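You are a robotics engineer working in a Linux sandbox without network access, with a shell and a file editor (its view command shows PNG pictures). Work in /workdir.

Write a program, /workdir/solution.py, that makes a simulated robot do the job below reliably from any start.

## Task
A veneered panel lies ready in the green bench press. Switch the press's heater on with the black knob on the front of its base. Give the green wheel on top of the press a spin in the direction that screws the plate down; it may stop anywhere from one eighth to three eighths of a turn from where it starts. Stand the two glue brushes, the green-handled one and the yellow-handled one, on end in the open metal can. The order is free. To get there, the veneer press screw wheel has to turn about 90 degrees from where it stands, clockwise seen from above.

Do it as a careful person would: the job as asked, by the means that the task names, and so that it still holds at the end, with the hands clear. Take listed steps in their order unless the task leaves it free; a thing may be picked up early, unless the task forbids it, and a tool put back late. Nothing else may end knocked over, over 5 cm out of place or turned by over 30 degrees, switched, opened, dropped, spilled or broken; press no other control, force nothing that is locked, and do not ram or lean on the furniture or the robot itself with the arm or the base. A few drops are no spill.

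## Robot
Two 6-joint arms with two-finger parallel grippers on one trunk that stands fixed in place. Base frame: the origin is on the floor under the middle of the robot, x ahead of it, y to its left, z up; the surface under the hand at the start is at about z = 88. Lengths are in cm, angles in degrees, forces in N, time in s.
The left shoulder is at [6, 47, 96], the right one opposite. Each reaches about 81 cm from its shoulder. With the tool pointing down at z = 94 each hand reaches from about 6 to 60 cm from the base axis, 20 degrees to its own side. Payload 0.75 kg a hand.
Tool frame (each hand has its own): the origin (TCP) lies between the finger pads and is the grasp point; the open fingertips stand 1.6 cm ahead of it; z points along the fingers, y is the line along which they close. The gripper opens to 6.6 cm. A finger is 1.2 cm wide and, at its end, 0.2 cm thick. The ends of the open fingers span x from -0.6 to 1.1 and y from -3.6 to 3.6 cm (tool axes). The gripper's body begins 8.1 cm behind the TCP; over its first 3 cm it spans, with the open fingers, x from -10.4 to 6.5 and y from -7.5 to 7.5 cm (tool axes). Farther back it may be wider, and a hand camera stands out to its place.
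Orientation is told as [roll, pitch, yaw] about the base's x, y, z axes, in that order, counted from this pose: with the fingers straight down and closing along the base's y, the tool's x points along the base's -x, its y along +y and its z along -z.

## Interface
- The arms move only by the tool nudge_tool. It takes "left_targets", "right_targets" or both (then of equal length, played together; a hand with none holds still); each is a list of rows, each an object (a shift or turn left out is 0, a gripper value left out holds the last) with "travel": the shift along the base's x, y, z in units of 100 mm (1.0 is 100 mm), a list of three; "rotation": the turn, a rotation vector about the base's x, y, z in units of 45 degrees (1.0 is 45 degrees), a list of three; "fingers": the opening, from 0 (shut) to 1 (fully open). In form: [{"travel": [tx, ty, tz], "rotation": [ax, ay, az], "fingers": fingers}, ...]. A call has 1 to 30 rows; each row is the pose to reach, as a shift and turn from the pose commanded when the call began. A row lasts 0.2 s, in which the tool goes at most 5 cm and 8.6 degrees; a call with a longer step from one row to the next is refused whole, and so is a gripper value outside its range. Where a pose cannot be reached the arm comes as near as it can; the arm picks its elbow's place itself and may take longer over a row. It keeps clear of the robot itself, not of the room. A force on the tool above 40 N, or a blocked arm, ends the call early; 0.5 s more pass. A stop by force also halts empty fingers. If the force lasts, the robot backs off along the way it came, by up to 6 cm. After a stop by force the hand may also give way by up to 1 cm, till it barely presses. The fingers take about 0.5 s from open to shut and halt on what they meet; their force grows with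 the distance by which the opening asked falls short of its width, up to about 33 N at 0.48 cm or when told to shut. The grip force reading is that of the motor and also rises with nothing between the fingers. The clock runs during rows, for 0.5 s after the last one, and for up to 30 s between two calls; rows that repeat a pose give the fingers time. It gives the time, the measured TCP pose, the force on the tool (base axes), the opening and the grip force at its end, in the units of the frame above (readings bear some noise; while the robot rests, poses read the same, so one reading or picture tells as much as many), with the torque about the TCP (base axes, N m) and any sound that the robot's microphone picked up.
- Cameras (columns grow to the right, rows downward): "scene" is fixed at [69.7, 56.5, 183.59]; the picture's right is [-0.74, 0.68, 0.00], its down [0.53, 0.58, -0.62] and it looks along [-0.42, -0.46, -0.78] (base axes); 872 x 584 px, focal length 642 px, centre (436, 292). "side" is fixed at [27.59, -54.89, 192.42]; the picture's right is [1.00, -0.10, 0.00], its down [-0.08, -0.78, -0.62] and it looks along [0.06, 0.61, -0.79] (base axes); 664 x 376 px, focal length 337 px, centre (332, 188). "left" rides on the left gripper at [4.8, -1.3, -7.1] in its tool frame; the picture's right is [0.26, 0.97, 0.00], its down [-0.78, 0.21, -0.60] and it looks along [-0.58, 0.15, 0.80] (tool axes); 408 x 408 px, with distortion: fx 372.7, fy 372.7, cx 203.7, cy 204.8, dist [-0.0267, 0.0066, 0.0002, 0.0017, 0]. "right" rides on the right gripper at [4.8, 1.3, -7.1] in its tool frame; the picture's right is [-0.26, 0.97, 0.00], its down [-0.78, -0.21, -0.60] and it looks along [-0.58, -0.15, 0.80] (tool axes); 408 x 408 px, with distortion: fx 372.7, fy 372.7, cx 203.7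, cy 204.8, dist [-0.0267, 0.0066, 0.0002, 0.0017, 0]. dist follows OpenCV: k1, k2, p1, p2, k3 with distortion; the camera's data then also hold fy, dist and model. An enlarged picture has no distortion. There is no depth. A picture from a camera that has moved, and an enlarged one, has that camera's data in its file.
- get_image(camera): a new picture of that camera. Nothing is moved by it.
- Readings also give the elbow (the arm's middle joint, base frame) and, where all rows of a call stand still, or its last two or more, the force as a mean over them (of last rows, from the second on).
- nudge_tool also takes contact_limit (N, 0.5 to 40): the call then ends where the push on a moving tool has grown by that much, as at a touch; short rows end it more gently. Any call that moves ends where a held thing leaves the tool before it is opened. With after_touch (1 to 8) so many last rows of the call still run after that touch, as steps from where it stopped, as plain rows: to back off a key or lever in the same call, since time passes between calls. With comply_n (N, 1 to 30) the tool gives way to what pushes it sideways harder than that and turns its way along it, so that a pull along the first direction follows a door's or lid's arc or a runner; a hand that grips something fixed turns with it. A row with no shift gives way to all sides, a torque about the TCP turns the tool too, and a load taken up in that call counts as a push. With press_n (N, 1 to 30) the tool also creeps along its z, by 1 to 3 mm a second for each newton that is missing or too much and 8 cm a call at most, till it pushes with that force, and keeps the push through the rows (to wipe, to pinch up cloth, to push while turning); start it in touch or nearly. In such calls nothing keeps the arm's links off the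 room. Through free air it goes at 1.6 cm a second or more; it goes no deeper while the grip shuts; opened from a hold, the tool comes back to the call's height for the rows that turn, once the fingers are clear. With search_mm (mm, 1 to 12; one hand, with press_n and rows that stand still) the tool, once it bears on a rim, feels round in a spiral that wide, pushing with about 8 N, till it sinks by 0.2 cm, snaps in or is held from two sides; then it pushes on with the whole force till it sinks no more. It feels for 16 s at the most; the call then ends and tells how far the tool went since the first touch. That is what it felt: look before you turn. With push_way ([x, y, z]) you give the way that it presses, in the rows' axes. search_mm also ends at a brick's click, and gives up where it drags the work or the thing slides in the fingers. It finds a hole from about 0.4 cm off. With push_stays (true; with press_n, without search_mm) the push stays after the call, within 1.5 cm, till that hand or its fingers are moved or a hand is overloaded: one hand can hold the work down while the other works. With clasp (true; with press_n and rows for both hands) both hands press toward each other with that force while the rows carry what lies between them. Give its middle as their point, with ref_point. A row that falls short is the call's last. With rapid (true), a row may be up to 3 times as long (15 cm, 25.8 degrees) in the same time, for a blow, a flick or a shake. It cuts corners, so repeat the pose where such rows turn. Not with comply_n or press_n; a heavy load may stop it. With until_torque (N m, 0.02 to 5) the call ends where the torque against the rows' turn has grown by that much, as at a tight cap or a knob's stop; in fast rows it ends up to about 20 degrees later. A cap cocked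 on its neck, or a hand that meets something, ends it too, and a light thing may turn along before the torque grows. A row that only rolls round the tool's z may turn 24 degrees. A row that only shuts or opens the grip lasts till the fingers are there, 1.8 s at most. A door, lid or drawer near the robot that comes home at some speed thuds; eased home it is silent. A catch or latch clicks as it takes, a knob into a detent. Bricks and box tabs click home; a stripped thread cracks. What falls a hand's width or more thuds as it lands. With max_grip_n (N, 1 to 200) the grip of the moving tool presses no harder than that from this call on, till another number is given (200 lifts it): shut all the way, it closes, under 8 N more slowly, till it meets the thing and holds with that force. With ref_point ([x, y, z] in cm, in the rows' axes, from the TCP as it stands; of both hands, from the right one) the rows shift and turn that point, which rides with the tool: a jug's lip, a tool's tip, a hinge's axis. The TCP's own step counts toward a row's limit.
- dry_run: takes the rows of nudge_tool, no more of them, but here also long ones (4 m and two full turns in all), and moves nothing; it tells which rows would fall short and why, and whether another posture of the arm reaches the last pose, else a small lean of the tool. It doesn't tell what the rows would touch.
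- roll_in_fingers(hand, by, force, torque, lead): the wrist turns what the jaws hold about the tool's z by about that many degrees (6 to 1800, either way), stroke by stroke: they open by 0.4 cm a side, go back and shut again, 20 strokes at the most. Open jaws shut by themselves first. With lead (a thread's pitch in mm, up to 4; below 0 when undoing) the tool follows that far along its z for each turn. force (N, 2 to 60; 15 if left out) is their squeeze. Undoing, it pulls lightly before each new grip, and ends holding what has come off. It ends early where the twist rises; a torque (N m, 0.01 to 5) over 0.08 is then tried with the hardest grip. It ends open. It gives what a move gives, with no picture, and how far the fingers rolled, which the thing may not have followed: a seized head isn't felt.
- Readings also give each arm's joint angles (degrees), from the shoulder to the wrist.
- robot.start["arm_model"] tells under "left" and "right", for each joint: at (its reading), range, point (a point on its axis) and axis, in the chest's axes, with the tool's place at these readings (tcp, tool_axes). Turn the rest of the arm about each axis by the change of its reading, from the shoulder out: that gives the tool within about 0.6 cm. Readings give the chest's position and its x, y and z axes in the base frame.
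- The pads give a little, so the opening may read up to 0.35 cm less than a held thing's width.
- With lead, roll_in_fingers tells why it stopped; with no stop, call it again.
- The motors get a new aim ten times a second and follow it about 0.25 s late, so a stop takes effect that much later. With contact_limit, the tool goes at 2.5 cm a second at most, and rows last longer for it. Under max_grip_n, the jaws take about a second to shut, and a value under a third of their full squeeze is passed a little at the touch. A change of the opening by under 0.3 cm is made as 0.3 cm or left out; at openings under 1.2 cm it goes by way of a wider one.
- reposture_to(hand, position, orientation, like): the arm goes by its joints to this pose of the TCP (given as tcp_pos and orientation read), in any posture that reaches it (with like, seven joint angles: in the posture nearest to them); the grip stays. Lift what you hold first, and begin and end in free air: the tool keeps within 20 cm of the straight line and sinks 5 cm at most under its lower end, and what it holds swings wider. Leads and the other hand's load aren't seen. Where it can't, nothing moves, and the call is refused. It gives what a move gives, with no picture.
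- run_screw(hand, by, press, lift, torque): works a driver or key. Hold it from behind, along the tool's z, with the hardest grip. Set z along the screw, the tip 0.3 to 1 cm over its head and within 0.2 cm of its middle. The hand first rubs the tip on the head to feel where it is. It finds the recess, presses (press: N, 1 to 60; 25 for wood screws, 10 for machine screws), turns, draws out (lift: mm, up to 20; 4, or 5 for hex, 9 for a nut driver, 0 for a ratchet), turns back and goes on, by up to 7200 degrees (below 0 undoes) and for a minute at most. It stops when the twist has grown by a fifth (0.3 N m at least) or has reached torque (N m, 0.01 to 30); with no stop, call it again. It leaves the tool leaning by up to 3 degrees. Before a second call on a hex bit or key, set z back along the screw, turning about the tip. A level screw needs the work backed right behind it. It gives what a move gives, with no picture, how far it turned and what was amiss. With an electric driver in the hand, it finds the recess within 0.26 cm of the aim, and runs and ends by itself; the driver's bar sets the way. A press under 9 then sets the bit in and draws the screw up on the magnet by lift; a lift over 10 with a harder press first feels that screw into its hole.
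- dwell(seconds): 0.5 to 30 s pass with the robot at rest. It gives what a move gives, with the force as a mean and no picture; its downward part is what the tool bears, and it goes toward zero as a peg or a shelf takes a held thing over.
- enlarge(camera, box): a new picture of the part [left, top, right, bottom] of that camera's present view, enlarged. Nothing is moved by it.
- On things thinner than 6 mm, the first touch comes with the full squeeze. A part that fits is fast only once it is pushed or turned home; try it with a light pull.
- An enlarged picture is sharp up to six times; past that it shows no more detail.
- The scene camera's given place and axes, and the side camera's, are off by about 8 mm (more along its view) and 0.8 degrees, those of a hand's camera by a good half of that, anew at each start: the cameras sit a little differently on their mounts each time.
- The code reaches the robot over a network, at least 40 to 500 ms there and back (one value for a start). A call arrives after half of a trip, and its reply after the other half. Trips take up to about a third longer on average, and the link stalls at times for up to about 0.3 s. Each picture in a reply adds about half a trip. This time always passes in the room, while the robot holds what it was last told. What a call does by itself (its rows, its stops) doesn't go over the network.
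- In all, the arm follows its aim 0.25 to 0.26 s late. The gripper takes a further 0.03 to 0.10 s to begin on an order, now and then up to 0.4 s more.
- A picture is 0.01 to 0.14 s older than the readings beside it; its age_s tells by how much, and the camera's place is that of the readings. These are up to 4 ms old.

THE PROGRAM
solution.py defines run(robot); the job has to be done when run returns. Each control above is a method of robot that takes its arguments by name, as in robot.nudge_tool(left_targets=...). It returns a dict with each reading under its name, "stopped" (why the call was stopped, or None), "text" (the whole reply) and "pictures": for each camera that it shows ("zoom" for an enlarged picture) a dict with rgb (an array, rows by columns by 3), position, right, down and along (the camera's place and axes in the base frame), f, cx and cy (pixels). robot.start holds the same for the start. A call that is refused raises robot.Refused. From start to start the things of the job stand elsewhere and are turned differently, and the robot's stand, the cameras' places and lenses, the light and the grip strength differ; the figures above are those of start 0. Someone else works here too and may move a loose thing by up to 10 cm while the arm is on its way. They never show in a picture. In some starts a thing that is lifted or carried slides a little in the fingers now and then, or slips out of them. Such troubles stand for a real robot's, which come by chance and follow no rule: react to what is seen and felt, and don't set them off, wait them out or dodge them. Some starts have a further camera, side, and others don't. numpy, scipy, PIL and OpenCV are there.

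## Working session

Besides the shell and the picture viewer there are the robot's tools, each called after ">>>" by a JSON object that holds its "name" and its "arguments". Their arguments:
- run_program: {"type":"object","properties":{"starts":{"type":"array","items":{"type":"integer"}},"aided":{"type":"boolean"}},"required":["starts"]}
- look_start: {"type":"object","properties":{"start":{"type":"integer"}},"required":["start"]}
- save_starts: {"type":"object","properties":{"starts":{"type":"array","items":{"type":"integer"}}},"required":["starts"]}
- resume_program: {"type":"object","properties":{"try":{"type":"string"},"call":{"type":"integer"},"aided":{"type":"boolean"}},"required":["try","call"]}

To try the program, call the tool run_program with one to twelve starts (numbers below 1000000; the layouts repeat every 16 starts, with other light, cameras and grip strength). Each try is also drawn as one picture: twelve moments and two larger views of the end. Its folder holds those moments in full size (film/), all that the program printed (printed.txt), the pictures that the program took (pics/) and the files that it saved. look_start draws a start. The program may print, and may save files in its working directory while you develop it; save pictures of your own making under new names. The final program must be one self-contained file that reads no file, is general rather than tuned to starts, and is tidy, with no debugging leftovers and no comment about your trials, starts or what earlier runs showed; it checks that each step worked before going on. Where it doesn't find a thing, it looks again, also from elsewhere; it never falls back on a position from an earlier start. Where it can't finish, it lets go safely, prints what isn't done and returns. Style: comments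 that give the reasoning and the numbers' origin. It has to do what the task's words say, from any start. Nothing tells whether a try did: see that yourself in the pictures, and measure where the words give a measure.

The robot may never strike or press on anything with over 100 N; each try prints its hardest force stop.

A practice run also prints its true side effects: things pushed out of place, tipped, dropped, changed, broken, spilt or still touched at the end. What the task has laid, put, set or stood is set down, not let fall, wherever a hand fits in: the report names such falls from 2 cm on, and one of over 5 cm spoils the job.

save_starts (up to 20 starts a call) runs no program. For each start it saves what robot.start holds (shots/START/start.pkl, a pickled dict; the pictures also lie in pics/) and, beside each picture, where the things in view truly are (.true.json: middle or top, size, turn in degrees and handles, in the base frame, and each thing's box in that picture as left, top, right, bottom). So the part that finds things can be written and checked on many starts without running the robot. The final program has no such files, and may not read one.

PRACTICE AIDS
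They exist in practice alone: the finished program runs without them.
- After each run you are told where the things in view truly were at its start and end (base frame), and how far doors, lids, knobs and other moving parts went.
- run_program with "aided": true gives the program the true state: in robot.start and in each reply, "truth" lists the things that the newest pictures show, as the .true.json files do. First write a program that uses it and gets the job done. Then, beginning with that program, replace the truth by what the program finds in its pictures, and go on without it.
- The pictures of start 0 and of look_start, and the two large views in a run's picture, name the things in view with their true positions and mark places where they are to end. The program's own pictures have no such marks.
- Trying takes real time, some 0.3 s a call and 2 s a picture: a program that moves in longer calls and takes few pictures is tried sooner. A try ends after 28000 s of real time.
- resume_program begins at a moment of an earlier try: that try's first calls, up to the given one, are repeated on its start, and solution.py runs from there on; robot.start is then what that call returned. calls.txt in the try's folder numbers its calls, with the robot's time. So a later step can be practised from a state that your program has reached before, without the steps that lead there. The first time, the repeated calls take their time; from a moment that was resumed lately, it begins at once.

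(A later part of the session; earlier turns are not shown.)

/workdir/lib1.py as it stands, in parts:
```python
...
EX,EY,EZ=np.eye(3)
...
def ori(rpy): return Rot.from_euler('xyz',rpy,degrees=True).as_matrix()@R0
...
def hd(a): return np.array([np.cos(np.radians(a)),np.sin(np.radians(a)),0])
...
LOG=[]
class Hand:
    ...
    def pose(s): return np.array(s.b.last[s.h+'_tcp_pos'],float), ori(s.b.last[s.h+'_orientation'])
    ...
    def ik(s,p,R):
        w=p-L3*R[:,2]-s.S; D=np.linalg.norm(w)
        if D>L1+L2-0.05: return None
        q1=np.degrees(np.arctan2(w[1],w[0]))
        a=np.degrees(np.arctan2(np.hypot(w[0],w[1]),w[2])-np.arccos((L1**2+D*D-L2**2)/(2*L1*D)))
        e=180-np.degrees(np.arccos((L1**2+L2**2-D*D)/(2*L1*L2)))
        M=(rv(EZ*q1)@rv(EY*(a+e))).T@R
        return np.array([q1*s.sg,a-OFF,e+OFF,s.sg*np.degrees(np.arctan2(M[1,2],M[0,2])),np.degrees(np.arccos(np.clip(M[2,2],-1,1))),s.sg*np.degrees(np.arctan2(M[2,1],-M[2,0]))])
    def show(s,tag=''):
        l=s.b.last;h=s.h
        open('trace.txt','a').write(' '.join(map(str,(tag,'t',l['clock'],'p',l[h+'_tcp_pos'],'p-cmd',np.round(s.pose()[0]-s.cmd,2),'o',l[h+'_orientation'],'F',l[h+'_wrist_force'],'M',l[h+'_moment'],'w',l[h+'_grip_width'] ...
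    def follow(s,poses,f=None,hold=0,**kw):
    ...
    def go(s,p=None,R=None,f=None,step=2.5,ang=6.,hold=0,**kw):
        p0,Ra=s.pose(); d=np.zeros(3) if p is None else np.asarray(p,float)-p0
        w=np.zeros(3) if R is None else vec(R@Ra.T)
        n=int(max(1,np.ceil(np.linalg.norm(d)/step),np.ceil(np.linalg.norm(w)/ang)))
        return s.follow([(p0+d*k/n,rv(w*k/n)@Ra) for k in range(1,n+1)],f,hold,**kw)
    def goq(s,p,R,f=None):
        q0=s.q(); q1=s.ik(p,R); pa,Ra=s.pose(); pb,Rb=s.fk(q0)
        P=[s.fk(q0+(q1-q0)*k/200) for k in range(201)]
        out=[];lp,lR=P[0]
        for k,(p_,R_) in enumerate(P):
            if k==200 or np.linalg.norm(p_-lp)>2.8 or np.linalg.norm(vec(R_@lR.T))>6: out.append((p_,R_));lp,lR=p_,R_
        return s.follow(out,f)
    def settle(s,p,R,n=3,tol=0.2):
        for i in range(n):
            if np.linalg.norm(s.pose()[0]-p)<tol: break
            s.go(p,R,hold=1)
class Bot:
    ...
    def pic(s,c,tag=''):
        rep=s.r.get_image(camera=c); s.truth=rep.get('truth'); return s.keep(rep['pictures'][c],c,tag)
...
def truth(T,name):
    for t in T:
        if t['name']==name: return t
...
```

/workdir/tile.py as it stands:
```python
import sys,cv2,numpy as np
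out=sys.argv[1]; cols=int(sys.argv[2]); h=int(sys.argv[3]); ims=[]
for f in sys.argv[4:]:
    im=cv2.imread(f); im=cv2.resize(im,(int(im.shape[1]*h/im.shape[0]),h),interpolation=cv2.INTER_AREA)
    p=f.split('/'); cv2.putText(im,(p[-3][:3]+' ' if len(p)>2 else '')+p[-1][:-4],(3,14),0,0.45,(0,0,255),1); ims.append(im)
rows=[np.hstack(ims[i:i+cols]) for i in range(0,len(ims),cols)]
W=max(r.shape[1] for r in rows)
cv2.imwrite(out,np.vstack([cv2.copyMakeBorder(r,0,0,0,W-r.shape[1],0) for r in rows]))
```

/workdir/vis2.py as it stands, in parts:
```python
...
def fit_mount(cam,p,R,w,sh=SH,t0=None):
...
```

>>> {"name": "run_program", "arguments": {"starts": [8,11,15], "aided": true}}

```text
start 8: the program crashed; ended at 24 s after 21 calls; force stops 0; side effects: veneer press screw is still touched; picture: runs/008_start8/film.png
truly, at the start (base frame, cm): veneer press heater switch middle [56.8, 36.0, 91.6], turned to -0.0 degrees (shut 0.0, open 90.0); veneer press screw wheel middle [72.7, 23.0, 122.3], turned to 0.0 degrees (shut 0.0, open 1800.0); glue brush middle [48.0, -24.6, 88.6], turned -180.0 degrees; boiler can middle [43.8, -14.6, 93.5], turned -80.0 degrees; hide glue brush middle [58.3, -36.9, 88.6], turned -93.0 degrees; glue rag middle [45.3, -44.7, 88.3], its own corners [[36.9, -52.5, 88.4], [52.6, -53.0, 88.3], [53.4, -37.3, 88.3], [37.7, -36.8, 88.4]], 100% lying open
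truly, at the end (base frame, cm): veneer press heater switch middle [56.8, 36.0, 91.6], turned to -0.0 degrees (shut 0.0, open 90.0); veneer press screw wheel middle [72.7, 23.0, 122.3], turned to 5.3 degrees (shut 0.0, open 1800.0); glue brush middle [48.0, -24.6, 88.6], turned -180.0 degrees; boiler can middle [43.8, -14.6, 93.5], turned -80.0 degrees; hide glue brush middle [58.3, -36.9, 88.6], turned -93.0 degrees; veneer press platen middle [73.0, 23.0, 103.2], slid to 0.01 (shut 0.0, open 4.0); glue rag middle [45.3, -44.7, 88.3], its own corners [[36.9, -52.5, 88.4], [52.6, -53.0, 88.3], [53.4, -37.3, 88.3], [37.7, -36.8, 88.4]], 100% lying open
truly, parts that move: veneer press heater switch turns from 0 (shut) to 90 (open) degrees: -0 at the start, -0 to -0 on the way, -0 at the end; veneer press screw wheel turns from 0 (shut) to 1800 (open) degrees: 0 at the start, 0 to 5.3 on the way, 5.3 at the end; veneer press platen slides from 0 (shut) to 40 (open) mm: 0 at the start, 0 to 0.1 on the way, 0.1 at the end
Traceback (most recent call last):
  File "solution.py", line 204, in run
    L.follow([wp(a) for a in np.arange(a0-5,max(a0-46,129),-5)]); L.show('turn'); b.pic('left','turn'); b.pic('scene'); note('now',truth(b.truth,'veneer press screw wheel')['now'])
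    ~~~~~~~~^^^^^^^^^^^^^^^^^^^^^^^^^^^^^^^^^^^^^^^^^^^^^^^^^^^^
  File "solution.py", line 41, in follow
    s.b.last=s.b.r.nudge_tool(**{s.h+'_targets':rows},**kw)
             ~~~~~~~~~~~~~~~~^^^^^^^^^^^^^^^^^^^^^^^^^^^^^^
Refused: row 1 steps farther than a row can; nothing moved

start 11: the program crashed; ended at 22 s after 21 calls; force stops 0; side effects: none; picture: runs/008_start11/film.png
truly, at the start (base frame, cm): veneer press heater switch middle [51.8, 41.0, 91.6], turned to -0.0 degrees (shut 0.0, open 90.0); veneer press screw wheel middle [67.7, 28.0, 122.3], turned to 0.0 degrees (shut 0.0, open 1800.0); glue brush middle [34.2, -14.5, 88.6], turned 98.0 degrees; boiler can middle [43.5, 5.3, 93.5], turned 55.0 degrees; hide glue brush middle [58.1, -20.4, 88.6], turned -168.0 degrees; glue rag middle [40.3, -39.7, 88.3], its own corners [[31.9, -47.5, 88.4], [47.6, -48.0, 88.3], [48.4, -32.3, 88.3], [32.7, -31.8, 88.4]], 100% lying open; brad tacker trigger middle [65.8, -62.0, 104.3], slid to -0.0 (shut 0.0, open 0.4); sander battery middle [46.0, -83.0, 101.0], turned -90.0 degrees; sander battery release key middle [51.4, -83.0, 101.0], slid to -0.0 (shut 0.0, open 0.4); veneer press platen middle [68.0, 28.0, 103.2], slid to 0.0 (shut 0.0, open 4.0); brad tacker safety nose middle [62.6, -62.0, 89.1], slid to -0.0 (shut 0.0, open 0.4)
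truly, at the end (base frame, cm): veneer press heater switch middle [51.8, 41.0, 91.6], turned to -0.0 degrees (shut 0.0, open 90.0); veneer press screw wheel middle [67.7, 28.0, 122.3], turned to 0.0 degrees (shut 0.0, open 1800.0); glue brush middle [34.2, -14.5, 88.6], turned 98.0 degrees; boiler can middle [43.5, 5.3, 93.5], turned 55.0 degrees; hide glue brush middle [58.1, -20.4, 88.6], turned -168.0 degrees; veneer press platen middle [68.0, 28.0, 103.2], slid to 0.0 (shut 0.0, open 4.0); glue rag middle [40.3, -39.7, 88.3], its own corners [[31.9, -47.5, 88.4], [47.6, -48.0, 88.3], [48.4, -32.3, 88.3], [32.7, -31.8, 88.4]], 100% lying open; brad tacker trigger middle [65.8, -62.0, 104.3], slid to -0.0 (shut 0.0, open 0.4); sander battery middle [46.0, -83.0, 101.0], turned -90.0 degrees; sander battery release key middle [51.4, -83.0, 101.0], slid to -0.0 (shut 0.0, open 0.4); brad tacker safety nose middle [62.6, -62.0, 89.1], slid to -0.0 (shut 0.0, open 0.4)
truly, parts that move: veneer press heater switch turns from 0 (shut) to 90 (open) degrees: -0 at the start, -0 to -0 on the way, -0 at the end; veneer press screw wheel turns from 0 (shut) to 1800 (open) degrees: 0 at the start, 0 to 0 on the way, 0 at the end; brad tacker trigger slides from 0 (shut) to 4 (open) mm: -0 at the start, -0 to -0 on the way, -0 at the end; sander battery release key slides from 0 (shut) to 4 (open) mm: -0 at the start, -0 to -0 on the way, -0 at the end; veneer press platen slides from 0 (shut) to 40 (open) mm: 0 at the start, 0 to 0 on the way, 0 at the end; brad tacker safety nose slides from 0 (shut) to 4 (open) mm: -0 at the start, -0 to -0 on the way, -0 at the end
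Traceback (most recent call last):
  File "solution.py", line 204, in run
    L.follow([wp(a) for a in np.arange(a0-5,max(a0-46,129),-5)]); L.show('turn'); b.pic('left','turn'); b.pic('scene'); note('now',truth(b.truth,'veneer press screw wheel')['now'])
    ~~~~~~~~^^^^^^^^^^^^^^^^^^^^^^^^^^^^^^^^^^^^^^^^^^^^^^^^^^^^
  File "solution.py", line 41, in follow
    s.b.last=s.b.r.nudge_tool(**{s.h+'_targets':rows},**kw)
             ~~~~~~~~~~~~~~~~^^^^^^^^^^^^^^^^^^^^^^^^^^^^^^
Refused: row 1 steps farther than a row can; nothing moved

start 15: the program crashed; ended at 17 s after 21 calls; force stops 0; side effects: veneer press screw is still touched; picture: runs/008_start15/film.png
truly, at the start (base frame, cm): veneer press heater switch middle [46.8, 31.0, 91.6], turned to -0.0 degrees (shut 0.0, open 90.0); veneer press screw wheel middle [62.7, 18.0, 122.3], turned to 0.0 degrees (shut 0.0, open 1800.0); glue brush middle [31.6, -23.4, 88.6], turned -161.0 degrees; boiler can middle [34.0, -9.9, 93.5], turned 109.0 degrees; hide glue brush middle [37.2, -33.6, 88.6], turned 11.0 degrees; glue rag middle [35.3, -49.7, 88.3], its own corners [[26.9, -57.5, 88.4], [42.6, -58.0, 88.3], [43.4, -42.3, 88.3], [27.7, -41.8, 88.4]], 100% lying open; brad tacker trigger middle [60.8, -72.0, 104.3], slid to -0.0 (shut 0.0, open 0.4); tack cloth middle [36.2, 68.3, 80.3], its own corners [[28.6, 58.9, 80.4], [45.2, 60.7, 80.4], [43.6, 77.3, 80.3], [27.0, 75.5, 80.4]], 100% lying open
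truly, at the end (base frame, cm): veneer press heater switch middle [46.8, 31.0, 91.6], turned to -0.0 degrees (shut 0.0, open 90.0); veneer press screw wheel middle [62.7, 18.0, 122.3], turned to -0.0 degrees (shut 0.0, open 1800.0); glue brush middle [31.6, -23.4, 88.6], turned -161.0 degrees; boiler can middle [34.0, -9.9, 93.5], turned 109.0 degrees; hide glue brush middle [37.2, -33.6, 88.6], turned 11.0 degrees; veneer press platen middle [63.0, 18.0, 103.2], slid to 0.0 (shut 0.0, open 4.0); glue rag middle [35.3, -49.7, 88.3], its own corners [[26.9, -57.5, 88.4], [42.6, -58.0, 88.3], [43.4, -42.3, 88.3], [27.7, -41.8, 88.4]], 100% lying open; brad tacker trigger middle [60.8, -72.0, 104.3], slid to -0.0 (shut 0.0, open 0.4)
truly, parts that move: veneer press heater switch turns from 0 (shut) to 90 (open) degrees: -0 at the start, -0 to -0 on the way, -0 at the end; veneer press screw wheel turns from 0 (shut) to 1800 (open) degrees: 0 at the start, 0 to 0 on the way, -0 at the end; brad tacker trigger slides from 0 (shut) to 4 (open) mm: -0 at the start, -0 to -0 on the way, -0 at the end; veneer press platen slides from 0 (shut) to 40 (open) mm: 0 at the start, 0 to 0 on the way, 0 at the end
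Traceback (most recent call last):
  File "solution.py", line 204, in run
    L.follow([wp(a) for a in np.arange(a0-5,max(a0-46,129),-5)]); L.show('turn'); b.pic('left','turn'); b.pic('scene'); note('now',truth(b.truth,'veneer press screw wheel')['now'])
    ~~~~~~~~^^^^^^^^^^^^^^^^^^^^^^^^^^^^^^^^^^^^^^^^^^^^^^^^^^^^
  File "solution.py", line 41, in follow
    s.b.last=s.b.r.nudge_tool(**{s.h+'_targets':rows},**kw)
             ~~~~~~~~~~~~~~~~^^^^^^^^^^^^^^^^^^^^^^^^^^^^^^
Refused: row 1 steps farther than a row can; nothing moved
```

```bash
cd /workdir && cut -c1-230 runs/008_start8/trace.txt runs/008_start11/trace.txt runs/008_start15/trace.txt; ls runs/008_start8/pics | grep png; python3 tile.py my/t.png 5 300 runs/008_start8/pics/00[1-9]_left.png runs/008_start11/pics/00[1-9]_left.png runs/008_start15/pics/00[1-9]_left.png
```

```text
mount [ 0.32 -0.06 -1.11] 0.81
w0 t 6.8 p [51.34 21.8 128.17] p-cmd [-0.06  0.32 -0.13] o [-89.1 -0.1 76.5] F [-7.6 4.4 -0.8] M [0.01 0.16 0.41] w 6.6 0.0 q [ 38  -5  91 -79  25 169] stop None []
w1 t 8.6 p [57.33 19.62 127.63] p-cmd [ 0.07  0.   -0.8 ] o [-89.7 0.0 74.5] F [-14.4 8.9 -6.2] M [0.06 0.08 0.42] w 6.6 0.1 q [ 34   6  79 -75  20 165] stop None []
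w1 t 13.4 p [58.14 19.45 124.63] p-cmd [-0.7  -0.76 11.35] o [-88.6 0.0 74.6] F [-0.7 -2.0 4.2] M [0.05 -0.01 0.36] w 6.6 0.1 q [ 34   7  82 -85  19 175] stop None []
w2 t 19.0 p [65.16 17.76 122.4] p-cmd [-0.11 -0.96 10.82] o [-90.2 -0.2 75.0] F [5.2 -3.1 3.2] M [-0.06 0.04 0.07] w 6.6 0.1 q [ 31  22  67 -87  16 176] stop None []
shut t 21.2 p [65.13 17.88 122.58] p-cmd [-0.14 -0.84 11.  ] o [-90.2 0.0 75.1] F [-2.5 2.7 1.3] M [-0.01 0.12 -0.21] w 1.24 33.3 q [ 31  21  67 -86  16 175] stop None []
turn t 22.9 p [64.74 18.54 122.53] p-cmd [ 1.19 -7.37 11.23] o [-89.7 1.0 74.1] F [19.0 -10.6 6.7] M [-0.19 0.67 0.17] w 1.24 32.8 q [ 30  20  69 -86  14 177] stop None []
now 5.3
mount [ 0.04  0.04 -0.63] 0.73
w0 t 6.5 p [46.42 26.52 128.46] p-cmd [0.02 0.04 0.16] o [-89.6 0.3 76.2] F [-0.1 -0.9 6.1] M [-0.06 0.13 0.25] w 6.6 0.1 q [ 37 -18 104 -79  23 168] stop None []
w1 t 8.2 p [51.98 24.91 127.53] p-cmd [-0.2   0.01 -0.61] o [-89.2 -0.2 74.7] F [-9.8 4.4 -4.9] M [0.01 0.06 0.31] w 6.6 0.2 q [ 32  -8  96 -80  17 169] stop None []
w1 t 12.7 p [52.52 24.76 126.22] p-cmd [-3.06  0.34 16.73] o [-89.0 -1.3 74.6] F [0.9 -1.1 3.9] M [0.27 -0.1 0.23] w 6.6 0.0 q [ 32  -7  97 -86  16 175] stop None []
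w2 t 17.3 p [56.89 23.65 124.19] p-cmd [-21.22   5.08  25.93] o [-87.5 -1.6 74.6] F [-12.6 4.7 -1.2] M [0.43 -0.14 0.3] w 6.6 0.0 q [ 30   1  91 -86  14 175] stop None []
shut t 19.4 p [56.97 23.6 124.17] p-cmd [-21.14   5.03  25.91] o [-87.2 0.2 74.6] F [-11.3 5.1 -3.6] M [0.07 -0.02 0.25] w 0.0 25.6 q [ 30   1  90 -84  14 175] stop None []
turn t 20.7 p [57.26 23.67 124.0] p-cmd [-22.29  -1.37  27.61] o [-87.1 0.1 74.6] F [-11.9 5.8 -3.3] M [0.02 0.05 0.33] w 0.0 25.3 q [ 29   2  90 -84  14 175] stop None []
now 0.0
mount [-0.46 -0.33  0.23] 0.66
w0 t 6.5 p [41.3 16.79 128.46] p-cmd [-0.1   0.31  0.16] o [-89.6 0.3 76.0] F [0.3 -2.0 6.9] M [-0.06 0.15 0.45] w 6.61 0.0 q [ 58 -11  97 -86  44 174] stop None []
w1 t 7.8 p [47.02 14.74 127.72] p-cmd [-0.28  0.11 -0.42] o [-89.7 -0.5 75.0] F [-9.9 10.8 -8.2] M [0.02 0.0 0.42] w 6.61 0.1 q [ 51  -2  89 -85  36 174] stop None []
w1 t 11.0 p [47.61 14.54 126.58] p-cmd [-2.9  -0.13 18.16] o [-89.0 -0.5 74.8] F [-1.5 0.2 2.5] M [0.04 -0.08 0.22] w 6.61 0.1 q [ 51  -1  90 -86  35 175] stop None []
w2 t 14.4 p [52.16 13.41 124.08] p-cmd [-19.4    3.48  27.17] o [-87.6 -0.9 75.0] F [-13.0 11.0 -4.3] M [0.01 0.11 0.46] w 6.61 0.1 q [ 47   6  84 -86  32 176] stop None []
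shut t 16.0 p [52.45 13.24 123.14] p-cmd [-19.11   3.31  26.23] o [-86.3 -0.7 75.0] F [-16.0 12.1 -2.8] M [-0.04 -0.2 -0.24] w 1.22 32.7 q [ 46   7  84 -85  32 176] stop None []
turn t 16.9 p [52.45 13.24 123.15] p-cmd [-20.07  -3.52  27.08] o [-86.2 -0.7 75.0] F [-28.4 21.4 -9.9] M [-0.02 -0.17 0.04] w 1.22 33.1 q [ 46   7  84 -84  32 175] stop None []
now -0.0
000_left.png
000_right.png
000_scene.png
000_side.png
004_left.png
006_left.png
012_left.png
018_left.png
021_left.png
023_left.png
024_scene.png
```

View /workdir/my/t.png

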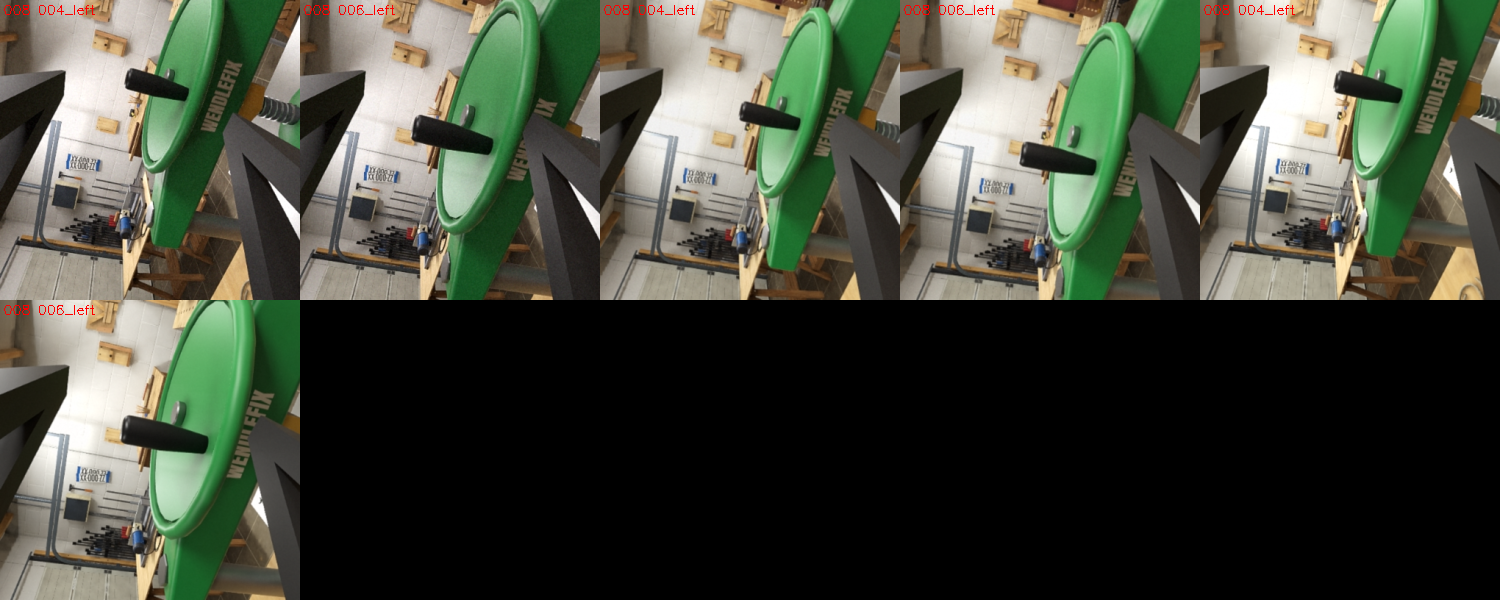

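```bash
cd /workdir && cat > e5.py <<'E'
def note(*a): open('trace.txt','a').write(' '.join(str(np.round(x,2)) if not isinstance(x,str) else x for x in a)+'\n')
def run(robot):
    b=Bot(robot); T=robot.start['truth']; L=b.L
    W=np.array(truth(T,'veneer press screw wheel')['pivot'])
    mount,sc=fit_mount(robot.start['pictures']['left'],*L.pose(),6.6); note('mount',mount,sc)
    def wp(az,back=0,up=0):
        yaw=-3
        R=np.stack([hd(yaw+90),EZ,hd(yaw)],1)
        return W+9.8*hd(az)+EZ*(0.8+up)-hd(yaw)*back-R@np.array([0.3,0,0.3]),R
    L.goq(*wp(132,12,7)); L.show('w0'); b.pic('left','w0')
    L.go(*wp(132,8,6)); L.show('w1'); b.pic('left','w1')
    L.go(*wp(218,7,0)); L.show('w1'); b.pic('left','w2')
    L.go(*wp(218),step=1.5); L.settle(*wp(218),tol=0.4); L.show('w2'); b.pic('left','w3')
    L.go(f=0,hold=2); L.show('shut'); b.pic('left','shut')
    try:
      for a0 in (218,173):
        L.follow([wp(a) for a in np.arange(a0-5,max(a0-46,130),-5)]); L.show('turn'); b.pic('left','turn'); b.pic('scene'); note('now',truth(b.truth,'veneer press screw wheel')['now'])
    except robot.Refused: pass
    L.go(f=0.7,hold=2); L.go(*wp(132,8,0)); b.pic('left')
    L.go(*wp(132,12,7),f=1); b.pic('left','end');b.pic('scene','end');b.pic('side','end')
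    pickle.dump((LOG,mount),open('log.pkl','wb'))
E
cat lib1.py vis1.py vis2.py vis3.py e5.py > solution.py
```

```text
(no output)
```

>>> {"name": "run_program", "arguments": {"starts": [8,11,15], "aided": true}}

```text
start 8: the program ran to its end; ended at 26 s after 23 calls; force stops 3, the hardest at 40 N; side effects: none; picture: runs/009_start8/film.png
truly, at the start (base frame, cm): veneer press heater switch middle [56.8, 36.0, 91.6], turned to -0.0 degrees (shut 0.0, open 90.0); veneer press screw wheel middle [72.7, 23.0, 122.3], turned to 0.0 degrees (shut 0.0, open 1800.0); glue brush middle [48.0, -24.6, 88.6], turned -180.0 degrees; boiler can middle [43.8, -14.6, 93.5], turned -80.0 degrees; hide glue brush middle [58.3, -36.9, 88.6], turned -93.0 degrees; glue rag middle [45.3, -44.7, 88.3], its own corners [[36.9, -52.5, 88.4], [52.6, -53.0, 88.3], [53.4, -37.3, 88.3], [37.7, -36.8, 88.4]], 100% lying open
truly, at the end (base frame, cm): veneer press heater switch middle [56.8, 36.0, 91.6], turned to -0.0 degrees (shut 0.0, open 90.0); veneer press screw wheel middle [72.8, 23.2, 122.3], turned to 46.3 degrees (shut 0.0, open 1800.0); glue brush middle [48.0, -24.6, 88.6], turned -180.0 degrees; boiler can middle [43.8, -14.6, 93.5], turned -80.0 degrees; hide glue brush middle [58.3, -36.9, 88.6], turned -93.0 degrees; glue rag middle [45.3, -44.7, 88.3], its own corners [[36.9, -52.5, 88.4], [52.6, -53.0, 88.3], [53.4, -37.3, 88.3], [37.7, -36.8, 88.4]], 100% lying open; veneer press platen middle [73.0, 23.0, 103.1], slid to 0.1 (shut 0.0, open 4.0)
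truly, parts that move: veneer press heater switch turns from 0 (shut) to 90 (open) degrees: -0 at the start, -0 to -0 on the way, -0 at the end; veneer press screw wheel turns from 0 (shut) to 1800 (open) degrees: 0 at the start, 0 to 46.3 on the way, 46.3 at the end; veneer press platen slides from 0 (shut) to 40 (open) mm: 0 at the start, 0 to 1 on the way, 1 at the end

start 11: the program ran to its end; ended at 25 s after 23 calls; force stops 1, the hardest at 40 N; side effects: none; picture: runs/009_start11/film.png
truly, at the start (base frame, cm): veneer press heater switch middle [51.8, 41.0, 91.6], turned to -0.0 degrees (shut 0.0, open 90.0); veneer press screw wheel middle [67.7, 28.0, 122.3], turned to 0.0 degrees (shut 0.0, open 1800.0); glue brush middle [34.2, -14.5, 88.6], turned 98.0 degrees; boiler can middle [43.5, 5.3, 93.5], turned 55.0 degrees; hide glue brush middle [58.1, -20.4, 88.6], turned -168.0 degrees; glue rag middle [40.3, -39.7, 88.3], its own corners [[31.9, -47.5, 88.4], [47.6, -48.0, 88.3], [48.4, -32.3, 88.3], [32.7, -31.8, 88.4]], 100% lying open; brad tacker trigger middle [65.8, -62.0, 104.3], slid to -0.0 (shut 0.0, open 0.4); sander battery middle [46.0, -83.0, 101.0], turned -90.0 degrees; sander battery release key middle [51.4, -83.0, 101.0], slid to -0.0 (shut 0.0, open 0.4); veneer press platen middle [68.0, 28.0, 103.2], slid to 0.0 (shut 0.0, open 4.0); brad tacker safety nose middle [62.6, -62.0, 89.1], slid to -0.0 (shut 0.0, open 0.4)
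truly, at the end (base frame, cm): veneer press heater switch middle [51.8, 41.0, 91.6], turned to -0.0 degrees (shut 0.0, open 90.0); veneer press screw wheel middle [67.8, 28.2, 122.3], turned to 32.4 degrees (shut 0.0, open 1800.0); glue brush middle [34.2, -14.5, 88.6], turned 98.0 degrees; boiler can middle [43.5, 5.3, 93.5], turned 55.0 degrees; hide glue brush middle [58.1, -20.4, 88.6], turned -168.0 degrees; glue rag middle [40.3, -39.7, 88.3], its own corners [[31.9, -47.5, 88.4], [47.6, -48.0, 88.3], [48.4, -32.3, 88.3], [32.7, -31.8, 88.4]], 100% lying open; veneer press platen middle [68.0, 28.0, 103.1], slid to 0.07 (shut 0.0, open 4.0); brad tacker trigger middle [65.8, -62.0, 104.3], slid to -0.0 (shut 0.0, open 0.4); sander battery middle [46.0, -83.0, 101.0], turned -90.0 degrees; sander battery release key middle [51.4, -83.0, 101.0], slid to -0.0 (shut 0.0, open 0.4); brad tacker safety nose middle [62.6, -62.0, 89.1], slid to -0.0 (shut 0.0, open 0.4)
truly, parts that move: veneer press heater switch turns from 0 (shut) to 90 (open) degrees: -0 at the start, -0 to -0 on the way, -0 at the end; veneer press screw wheel turns from 0 (shut) to 1800 (open) degrees: 0 at the start, 0 to 32.5 on the way, 32.4 at the end; brad tacker trigger slides from 0 (shut) to 4 (open) mm: -0 at the start, -0 to -0 on the way, -0 at the end; sander battery release key slides from 0 (shut) to 4 (open) mm: -0 at the start, -0 to -0 on the way, -0 at the end; veneer press platen slides from 0 (shut) to 40 (open) mm: 0 at the start, 0 to 0.7 on the way, 0.7 at the end; brad tacker safety nose slides from 0 (shut) to 4 (open) mm: -0 at the start, -0 to -0 on the way, -0 at the end

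start 15: the program ran to its end; ended at 19 s after 23 calls; force stops 1, the hardest at 43 N; side effects: none; picture: runs/009_start15/film.png
truly, at the start (base frame, cm): veneer press heater switch middle [46.8, 31.0, 91.6], turned to -0.0 degrees (shut 0.0, open 90.0); veneer press screw wheel middle [62.7, 18.0, 122.3], turned to 0.0 degrees (shut 0.0, open 1800.0); glue brush middle [31.6, -23.4, 88.6], turned -161.0 degrees; boiler can middle [34.0, -9.9, 93.5], turned 109.0 degrees; hide glue brush middle [37.2, -33.6, 88.6], turned 11.0 degrees; glue rag middle [35.3, -49.7, 88.3], its own corners [[26.9, -57.5, 88.4], [42.6, -58.0, 88.3], [43.4, -42.3, 88.3], [27.7, -41.8, 88.4]], 100% lying open; brad tacker trigger middle [60.8, -72.0, 104.3], slid to -0.0 (shut 0.0, open 0.4); tack cloth middle [36.2, 68.3, 80.3], its own corners [[28.6, 58.9, 80.4], [45.2, 60.7, 80.4], [43.6, 77.3, 80.3], [27.0, 75.5, 80.4]], 100% lying open
truly, at the end (base frame, cm): veneer press heater switch middle [46.8, 31.0, 91.6], turned to -0.0 degrees (shut 0.0, open 90.0); veneer press screw wheel middle [62.8, 18.2, 122.3], turned to 51.2 degrees (shut 0.0, open 1800.0); glue brush middle [31.6, -23.4, 88.6], turned -161.0 degrees; boiler can middle [34.0, -9.9, 93.5], turned 109.0 degrees; hide glue brush middle [37.2, -33.6, 88.6], turned 11.0 degrees; glue rag middle [35.3, -49.7, 88.3], its own corners [[26.9, -57.5, 88.4], [42.6, -58.0, 88.3], [43.4, -42.3, 88.3], [27.7, -41.8, 88.4]], 100% lying open; veneer press platen middle [63.0, 18.0, 103.1], slid to 0.11 (shut 0.0, open 4.0); brad tacker trigger middle [60.8, -72.0, 104.3], slid to -0.0 (shut 0.0, open 0.4)
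truly, parts that move: veneer press heater switch turns from 0 (shut) to 90 (open) degrees: -0 at the start, -0 to -0 on the way, -0 at the end; veneer press screw wheel turns from 0 (shut) to 1800 (open) degrees: 0 at the start, 0 to 51.2 on the way, 51.2 at the end; brad tacker trigger slides from 0 (shut) to 4 (open) mm: -0 at the start, -0 to -0 on the way, -0 at the end; veneer press platen slides from 0 (shut) to 40 (open) mm: 0 at the start, 0 to 1.1 on the way, 1.1 at the end
```

```bash
cd /workdir && cut -c1-200 runs/009_start8/trace.txt runs/009_start11/trace.txt runs/009_start15/trace.txt; python3 tile.py my/t.png 5 300 $(ls runs/009_start8/pics/*_left.png | tail -n +2)  $(ls runs/009_start11/pics/*_left.png | tail -n +2 | sed -n '1p;4p;9p') $(ls runs/009_start15/pics/*_left.png | tail -n +2 | sed -n '1p;4p;9p')
```

```text
mount [ 0.32 -0.06 -1.11] 0.81
w0 t 4.8 p [54.0 30.93 129.18] p-cmd [-0.14  0.3  -0.12] o [89.2 -0.4 -93.2] F [-4.5 2.3 1.2] M [-0.1 0.18 0.4] w 6.6 0.1 q [ 28  -8  92 -77  26 -14] stop None []
w1 t 6.4 p [58.08 30.13 127.6] p-cmd [-0.2   0.02 -0.82] o [89.7 0.6 -93.5] F [-14.2 4.6 -5.3] M [-0.02 0.1 0.44] w 6.6 0.0 q [ 26   0  87 -82  23 -10] stop None []
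w1 t 8.8 p [58.22 17.06 122.39] p-cmd [ 0.05  0.03 -0.73] o [89.9 0.5 -93.4] F [-12.5 13.6 -6.0] M [-0.03 0.12 -0.41] w 6.6 0.0 q [ 42  14  78 -92  38   3] stop None []
w2 t 11.0 p [64.9 16.48 122.14] p-cmd [-0.02 -0.18 -0.89] o [90.3 0.1 -92.6] F [-19.6 12.6 -6.3] M [0.0 0.02 0.44] w 6.6 0.0 q [ 37  27  59 -85  35  -7] stop None []
shut t 13.3 p [64.93 16.61 122.92] p-cmd [ 0.01 -0.05 -0.11] o [90.9 -0.2 -92.6] F [-10.8 8.1 0.3] M [0.2 0.16 0.05] w 1.28 33.4 q [ 37  27  58 -84  35  -7] stop None []
turn t 15.9 p [63.51 21.06 122.91] p-cmd [0. 0. 0.] o [90.9 2.1 -92.9] F [-13.2 13.3 -6.9] M [0.19 0.23 -0.56] w 1.26 32.5 q [ 34  18  72 -92  31  -1] stop stopped in row 7 (left hand): the force on t
now 30.0
turn t 18.0 p [63.65 23.17 122.91] p-cmd [0. 0. 0.] o [91.3 2.7 -92.8] F [-9.4 12.7 -0.9] M [0.24 0.16 -0.51] w 1.28 33.2 q [ 31  16  75 -95  28   2] stop stopped in row 3 (left hand): the force on th
now 43.0
mount [ 0.04  0.04 -0.63] 0.73
w0 t 4.8 p [49.32 35.78 129.19] p-cmd [ 0.18  0.15 -0.11] o [89.3 -0.3 -93.3] F [2.3 -1.8 5.5] M [-0.15 0.17 0.26] w 6.6 0.0 q [ 23 -19 103 -72  21 -18] stop None []
w1 t 6.4 p [52.92 35.07 127.84] p-cmd [-0.04 -0.19 -0.57] o [89.7 0.4 -93.5] F [-11.8 3.3 -5.9] M [0.03 0.03 0.28] w 6.6 0.0 q [ 22 -13 100 -81  18 -10] stop None []
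w1 t 8.7 p [53.0 22.34 122.34] p-cmd [-0.01  0.1  -0.53] o [89.8 0.7 -92.9] F [-9.9 9.2 -4.0] M [-0.09 0.14 -0.27] w 6.6 0.0 q [ 41   0  96 -98  39  10] stop None []
w2 t 10.8 p [59.81 21.46 122.12] p-cmd [-0.17 -0.13 -0.71] o [90.3 -0.4 -92.8] F [-13.5 7.6 -5.9] M [0.05 -0.12 0.32] w 6.6 0.0 q [ 36  12  82 -97  33   8] stop None []
shut t 12.9 p [59.89 21.46 122.15] p-cmd [-0.09 -0.13 -0.68] o [90.4 -0.3 -92.8] F [-12.7 8.0 0.2] M [0.1 0.03 0.0] w 1.03 33.0 q [ 36  12  82 -97  33   8] stop None []
turn t 15.8 p [57.25 25.64 122.26] p-cmd [-0.79 -3.4  -0.72] o [89.8 0.2 -97.1] F [-8.0 -17.2 4.4] M [0.01 -0.08 0.27] w 0.86 32.8 q [  31    2   95 -104   25   15] stop None []
now 27.8
turn t 18.0 p [56.69 26.35 122.37] p-cmd [0. 0. 0.] o [90.0 -0.3 -97.8] F [-4.4 1.9 -1.0] M [0.07 0.05 -0.37] w 0.0 25.7 q [  30    0   97 -106   23   18] stop stopped in row 4 (left hand): the force 
now 32.5
mount [-0.46 -0.33  0.23] 0.66
w0 t 4.7 p [44.13 25.78 129.32] p-cmd [-0.01  0.15  0.02] o [89.6 -0.5 -93.2] F [1.5 -1.3 6.5] M [-0.09 0.18 0.36] w 6.61 0.0 q [ 48 -16 101 -84  45  -8] stop None []
w1 t 5.7 p [47.87 25.39 127.76] p-cmd [-0.28  0.13 -0.52] o [89.3 0.8 -93.4] F [-10.8 7.1 -7.1] M [-0.05 0.13 0.45] w 6.61 0.0 q [ 43 -11  98 -86  40  -6] stop None []
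w1 t 7.6 p [48.23 12.01 122.22] p-cmd [-0.02  0.09 -0.6 ] o [90.0 0.5 -93.2] F [-7.3 13.8 -6.1] M [-0.08 0.18 -0.41] w 6.61 0.0 q [ 57   9  86 -93  54   5] stop None []
w2 t 9.3 p [54.87 11.64 122.26] p-cmd [-0.12  0.04 -0.64] o [90.3 -0.3 -92.8] F [-13.6 14.5 -6.7] M [0.06 -0.11 0.47] w 6.61 0.1 q [ 50  18  73 -91  47   2] stop None []
shut t 10.9 p [54.85 11.69 122.93] p-cmd [-0.14  0.09  0.03] o [90.9 -0.7 -92.8] F [-7.0 8.6 -0.7] M [-0.04 0.09 0.1] w 1.29 33.0 q [ 50  18  72 -91  47   2] stop None []
turn t 13.4 p [53.15 18.27 122.89] p-cmd [ 0.06 -0.55  0.62] o [91.1 0.1 -93.5] F [22.1 -18.6 19.0] M [-0.16 0.39 -0.07] w 1.33 33.2 q [ 45   6  90 -98  42   9] stop None []
now 43.2
turn t 14.6 p [53.52 19.63 122.86] p-cmd [0. 0. 0.] o [90.9 0.9 -93.0] F [-3.6 12.2 -6.1] M [0.16 0.05 -0.54] w 1.33 33.0 q [ 44   4  91 -98  41   8] stop stopped in row 2 (left hand): the force on th
now 51.2
```

View /workdir/my/t.png

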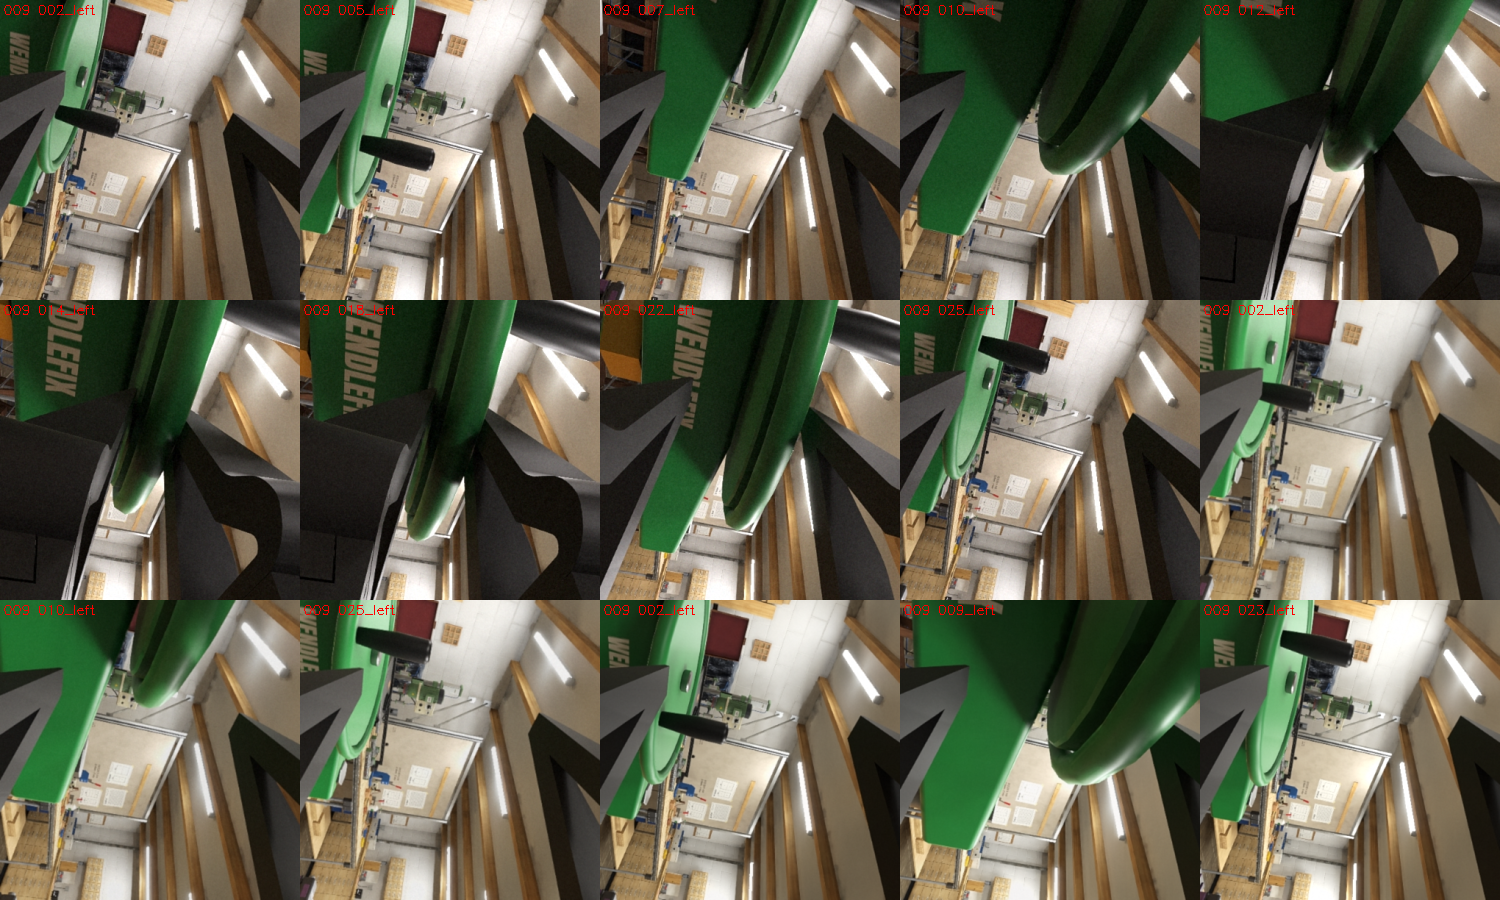

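```bash
cd /workdir && cat > e5.py <<'E'
def note(*a): open('trace.txt','a').write(' '.join(str(np.round(x,2)) if not isinstance(x,str) else x for x in a)+'\n')
def run(robot):
    b=Bot(robot); T=robot.start['truth']; L=b.L
    W=np.array(truth(T,'veneer press screw wheel')['pivot'])
    mount,sc=fit_mount(robot.start['pictures']['left'],*L.pose(),6.6); note('mount',mount,sc)
    def wp(az,pitch,back=0,up=0):
        yaw=-20
        R=ori([0,pitch-90,yaw])
        return W+7.2*hd(az)+EZ*(4.8+up)-hd(yaw)*back-R@np.array([0.3,0,0.3]),R
    for pitch in (25,20,15,10,5):
        q=L.ik(*wp(90,pitch))
        if q is not None and q[2]>55: break
    note('pitch',pitch)
    L.goq(*wp(180,28,13,6)); L.show('w0'); b.pic('left','w0')
    L.go(*wp(180,pitch+5,6,2)); L.show('w1'); b.pic('left','w1')
    L.go(*wp(180,pitch),step=1.5); L.settle(*wp(180,pitch),tol=0.4); L.show('w2'); b.pic('left','w3')
    L.go(f=0,hold=4,max_grip_n=10); L.show('shut'); b.pic('left','shut')
    try:
      for a0 in (180,150,120):
        P=[wp(a,pitch) for a in np.arange(a0-3,a0-31,-3)]
        L.follow([p for p in P if L.ik(*p) is not None]); L.show('turn'); b.pic('left','turn'); b.pic('scene'); note('now',truth(b.truth,'veneer press screw wheel')['now'])
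    except robot.Refused: pass
    L.go(f=1,hold=2); L.go(*wp(95,pitch+5,7,2)); b.pic('left')
    L.go(*wp(180,28,13,6),f=1); b.pic('left','end');b.pic('scene','end');b.pic('side','end')
    pickle.dump((LOG,mount),open('log.pkl','wb'))
E
cat lib1.py vis1.py vis2.py vis3.py e5.py > solution.py
```

```text
(no output)
```

>>> {"name": "run_program", "arguments": {"starts": [8,11,15], "aided": true}}

```text
start 8: the program ran to its end; ended at 35 s after 27 calls; force stops 1, the hardest at 40 N; side effects: none; picture: runs/010_start8/film.png
truly, at the start (base frame, cm): veneer press heater switch middle [56.8, 36.0, 91.6], turned to -0.0 degrees (shut 0.0, open 90.0); veneer press screw wheel middle [72.7, 23.0, 122.3], turned to 0.0 degrees (shut 0.0, open 1800.0); glue brush middle [48.0, -24.6, 88.6], turned -180.0 degrees; boiler can middle [43.8, -14.6, 93.5], turned -80.0 degrees; hide glue brush middle [58.3, -36.9, 88.6], turned -93.0 degrees; glue rag middle [45.3, -44.7, 88.3], its own corners [[36.9, -52.5, 88.4], [52.6, -53.0, 88.3], [53.4, -37.3, 88.3], [37.7, -36.8, 88.4]], 100% lying open
truly, at the end (base frame, cm): veneer press heater switch middle [56.8, 36.0, 91.6], turned to -0.0 degrees (shut 0.0, open 90.0); veneer press screw wheel middle [73.0, 23.3, 122.3], turned to 80.3 degrees (shut 0.0, open 1800.0); glue brush middle [48.0, -24.6, 88.6], turned -180.0 degrees; boiler can middle [43.8, -14.6, 93.5], turned -80.0 degrees; hide glue brush middle [58.3, -36.9, 88.6], turned -93.0 degrees; glue rag middle [45.3, -44.7, 88.3], its own corners [[36.9, -52.5, 88.4], [52.6, -53.0, 88.3], [53.4, -37.3, 88.3], [37.7, -36.8, 88.4]], 100% lying open; veneer press platen middle [73.0, 23.0, 103.0], slid to 0.18 (shut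 0.0, open 4.0)
truly, parts that move: veneer press heater switch turns from 0 (shut) to 90 (open) degrees: -0 at the start, -0 to -0 on the way, -0 at the end; veneer press screw wheel turns from 0 (shut) to 1800 (open) degrees: 0 at the start, 0 to 80.3 on the way, 80.3 at the end; veneer press platen slides from 0 (shut) to 40 (open) mm: 0 at the start, 0 to 1.8 on the way, 1.8 at the end

start 11: the program ran to its end; ended at 32 s after 25 calls; force stops 0; side effects: none; picture: runs/010_start11/film.png
truly, at the start (base frame, cm): veneer press heater switch middle [51.8, 41.0, 91.6], turned to -0.0 degrees (shut 0.0, open 90.0); veneer press screw wheel middle [67.7, 28.0, 122.3], turned to 0.0 degrees (shut 0.0, open 1800.0); glue brush middle [34.2, -14.5, 88.6], turned 98.0 degrees; boiler can middle [43.5, 5.3, 93.5], turned 55.0 degrees; hide glue brush middle [58.1, -20.4, 88.6], turned -168.0 degrees; glue rag middle [40.3, -39.7, 88.3], its own corners [[31.9, -47.5, 88.4], [47.6, -48.0, 88.3], [48.4, -32.3, 88.3], [32.7, -31.8, 88.4]], 100% lying open; brad tacker trigger middle [65.8, -62.0, 104.3], slid to -0.0 (shut 0.0, open 0.4); sander battery middle [46.0, -83.0, 101.0], turned -90.0 degrees; sander battery release key middle [51.4, -83.0, 101.0], slid to -0.0 (shut 0.0, open 0.4); veneer press platen middle [68.0, 28.0, 103.2], slid to 0.0 (shut 0.0, open 4.0); brad tacker safety nose middle [62.6, -62.0, 89.1], slid to -0.0 (shut 0.0, open 0.4)
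truly, at the end (base frame, cm): veneer press heater switch middle [51.8, 41.0, 91.6], turned to -0.0 degrees (shut 0.0, open 90.0); veneer press screw wheel middle [68.0, 28.3, 122.3], turned to 84.5 degrees (shut 0.0, open 1800.0); glue brush middle [34.2, -14.5, 88.6], turned 98.0 degrees; boiler can middle [43.5, 5.3, 93.5], turned 55.0 degrees; hide glue brush middle [58.1, -20.4, 88.6], turned -168.0 degrees; glue rag middle [40.3, -39.7, 88.3], its own corners [[31.9, -47.5, 88.4], [47.6, -48.0, 88.3], [48.4, -32.3, 88.3], [32.7, -31.8, 88.4]], 100% lying open; veneer press platen middle [68.0, 28.0, 103.0], slid to 0.19 (shut 0.0, open 4.0); brad tacker trigger middle [65.8, -62.0, 104.3], slid to -0.0 (shut 0.0, open 0.4); sander battery middle [46.0, -83.0, 101.0], turned -90.0 degrees; sander battery release key middle [51.4, -83.0, 101.0], slid to -0.0 (shut 0.0, open 0.4); brad tacker safety nose middle [62.6, -62.0, 89.1], slid to -0.0 (shut 0.0, open 0.4)
truly, parts that move: veneer press heater switch turns from 0 (shut) to 90 (open) degrees: -0 at the start, -0 to -0 on the way, -0 at the end; veneer press screw wheel turns from 0 (shut) to 1800 (open) degrees: 0 at the start, 0 to 84.5 on the way, 84.5 at the end; brad tacker trigger slides from 0 (shut) to 4 (open) mm: -0 at the start, -0 to -0 on the way, -0 at the end; sander battery release key slides from 0 (shut) to 4 (open) mm: -0 at the start, -0 to -0 on the way, -0 at the end; veneer press platen slides from 0 (shut) to 40 (open) mm: 0 at the start, 0 to 1.9 on the way, 1.9 at the end; brad tacker safety nose slides from 0 (shut) to 4 (open) mm: -0 at the start, -0 to -0 on the way, -0 at the end

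start 15: the program ran to its end; ended at 26 s after 25 calls; force stops 0; side effects: none; picture: runs/010_start15/film.png
truly, at the start (base frame, cm): veneer press heater switch middle [46.8, 31.0, 91.6], turned to -0.0 degrees (shut 0.0, open 90.0); veneer press screw wheel middle [62.7, 18.0, 122.3], turned to 0.0 degrees (shut 0.0, open 1800.0); glue brush middle [31.6, -23.4, 88.6], turned -161.0 degrees; boiler can middle [34.0, -9.9, 93.5], turned 109.0 degrees; hide glue brush middle [37.2, -33.6, 88.6], turned 11.0 degrees; glue rag middle [35.3, -49.7, 88.3], its own corners [[26.9, -57.5, 88.4], [42.6, -58.0, 88.3], [43.4, -42.3, 88.3], [27.7, -41.8, 88.4]], 100% lying open; brad tacker trigger middle [60.8, -72.0, 104.3], slid to -0.0 (shut 0.0, open 0.4); tack cloth middle [36.2, 68.3, 80.3], its own corners [[28.6, 58.9, 80.4], [45.2, 60.7, 80.4], [43.6, 77.3, 80.3], [27.0, 75.5, 80.4]], 100% lying open
truly, at the end (base frame, cm): veneer press heater switch middle [46.8, 31.0, 91.6], turned to -0.0 degrees (shut 0.0, open 90.0); veneer press screw wheel middle [63.0, 18.3, 122.3], turned to 89.8 degrees (shut 0.0, open 1800.0); glue brush middle [31.6, -23.4, 88.6], turned -161.0 degrees; boiler can middle [34.0, -9.9, 93.5], turned 109.0 degrees; hide glue brush middle [37.2, -33.6, 88.6], turned 11.0 degrees; glue rag middle [35.3, -49.7, 88.3], its own corners [[26.9, -57.5, 88.4], [42.6, -58.0, 88.3], [43.4, -42.3, 88.3], [27.7, -41.8, 88.4]], 100% lying open; veneer press platen middle [63.0, 18.0, 103.0], slid to 0.2 (shut 0.0, open 4.0); brad tacker trigger middle [60.8, -72.0, 104.3], slid to -0.0 (shut 0.0, open 0.4)
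truly, parts that move: veneer press heater switch turns from 0 (shut) to 90 (open) degrees: -0 at the start, -0 to -0 on the way, -0 at the end; veneer press screw wheel turns from 0 (shut) to 1800 (open) degrees: 0 at the start, 0 to 89.8 on the way, 89.8 at the end; brad tacker trigger slides from 0 (shut) to 4 (open) mm: -0 at the start, -0 to -0 on the way, -0 at the end; veneer press platen slides from 0 (shut) to 40 (open) mm: 0 at the start, 0 to 2 on the way, 2 at the end
```

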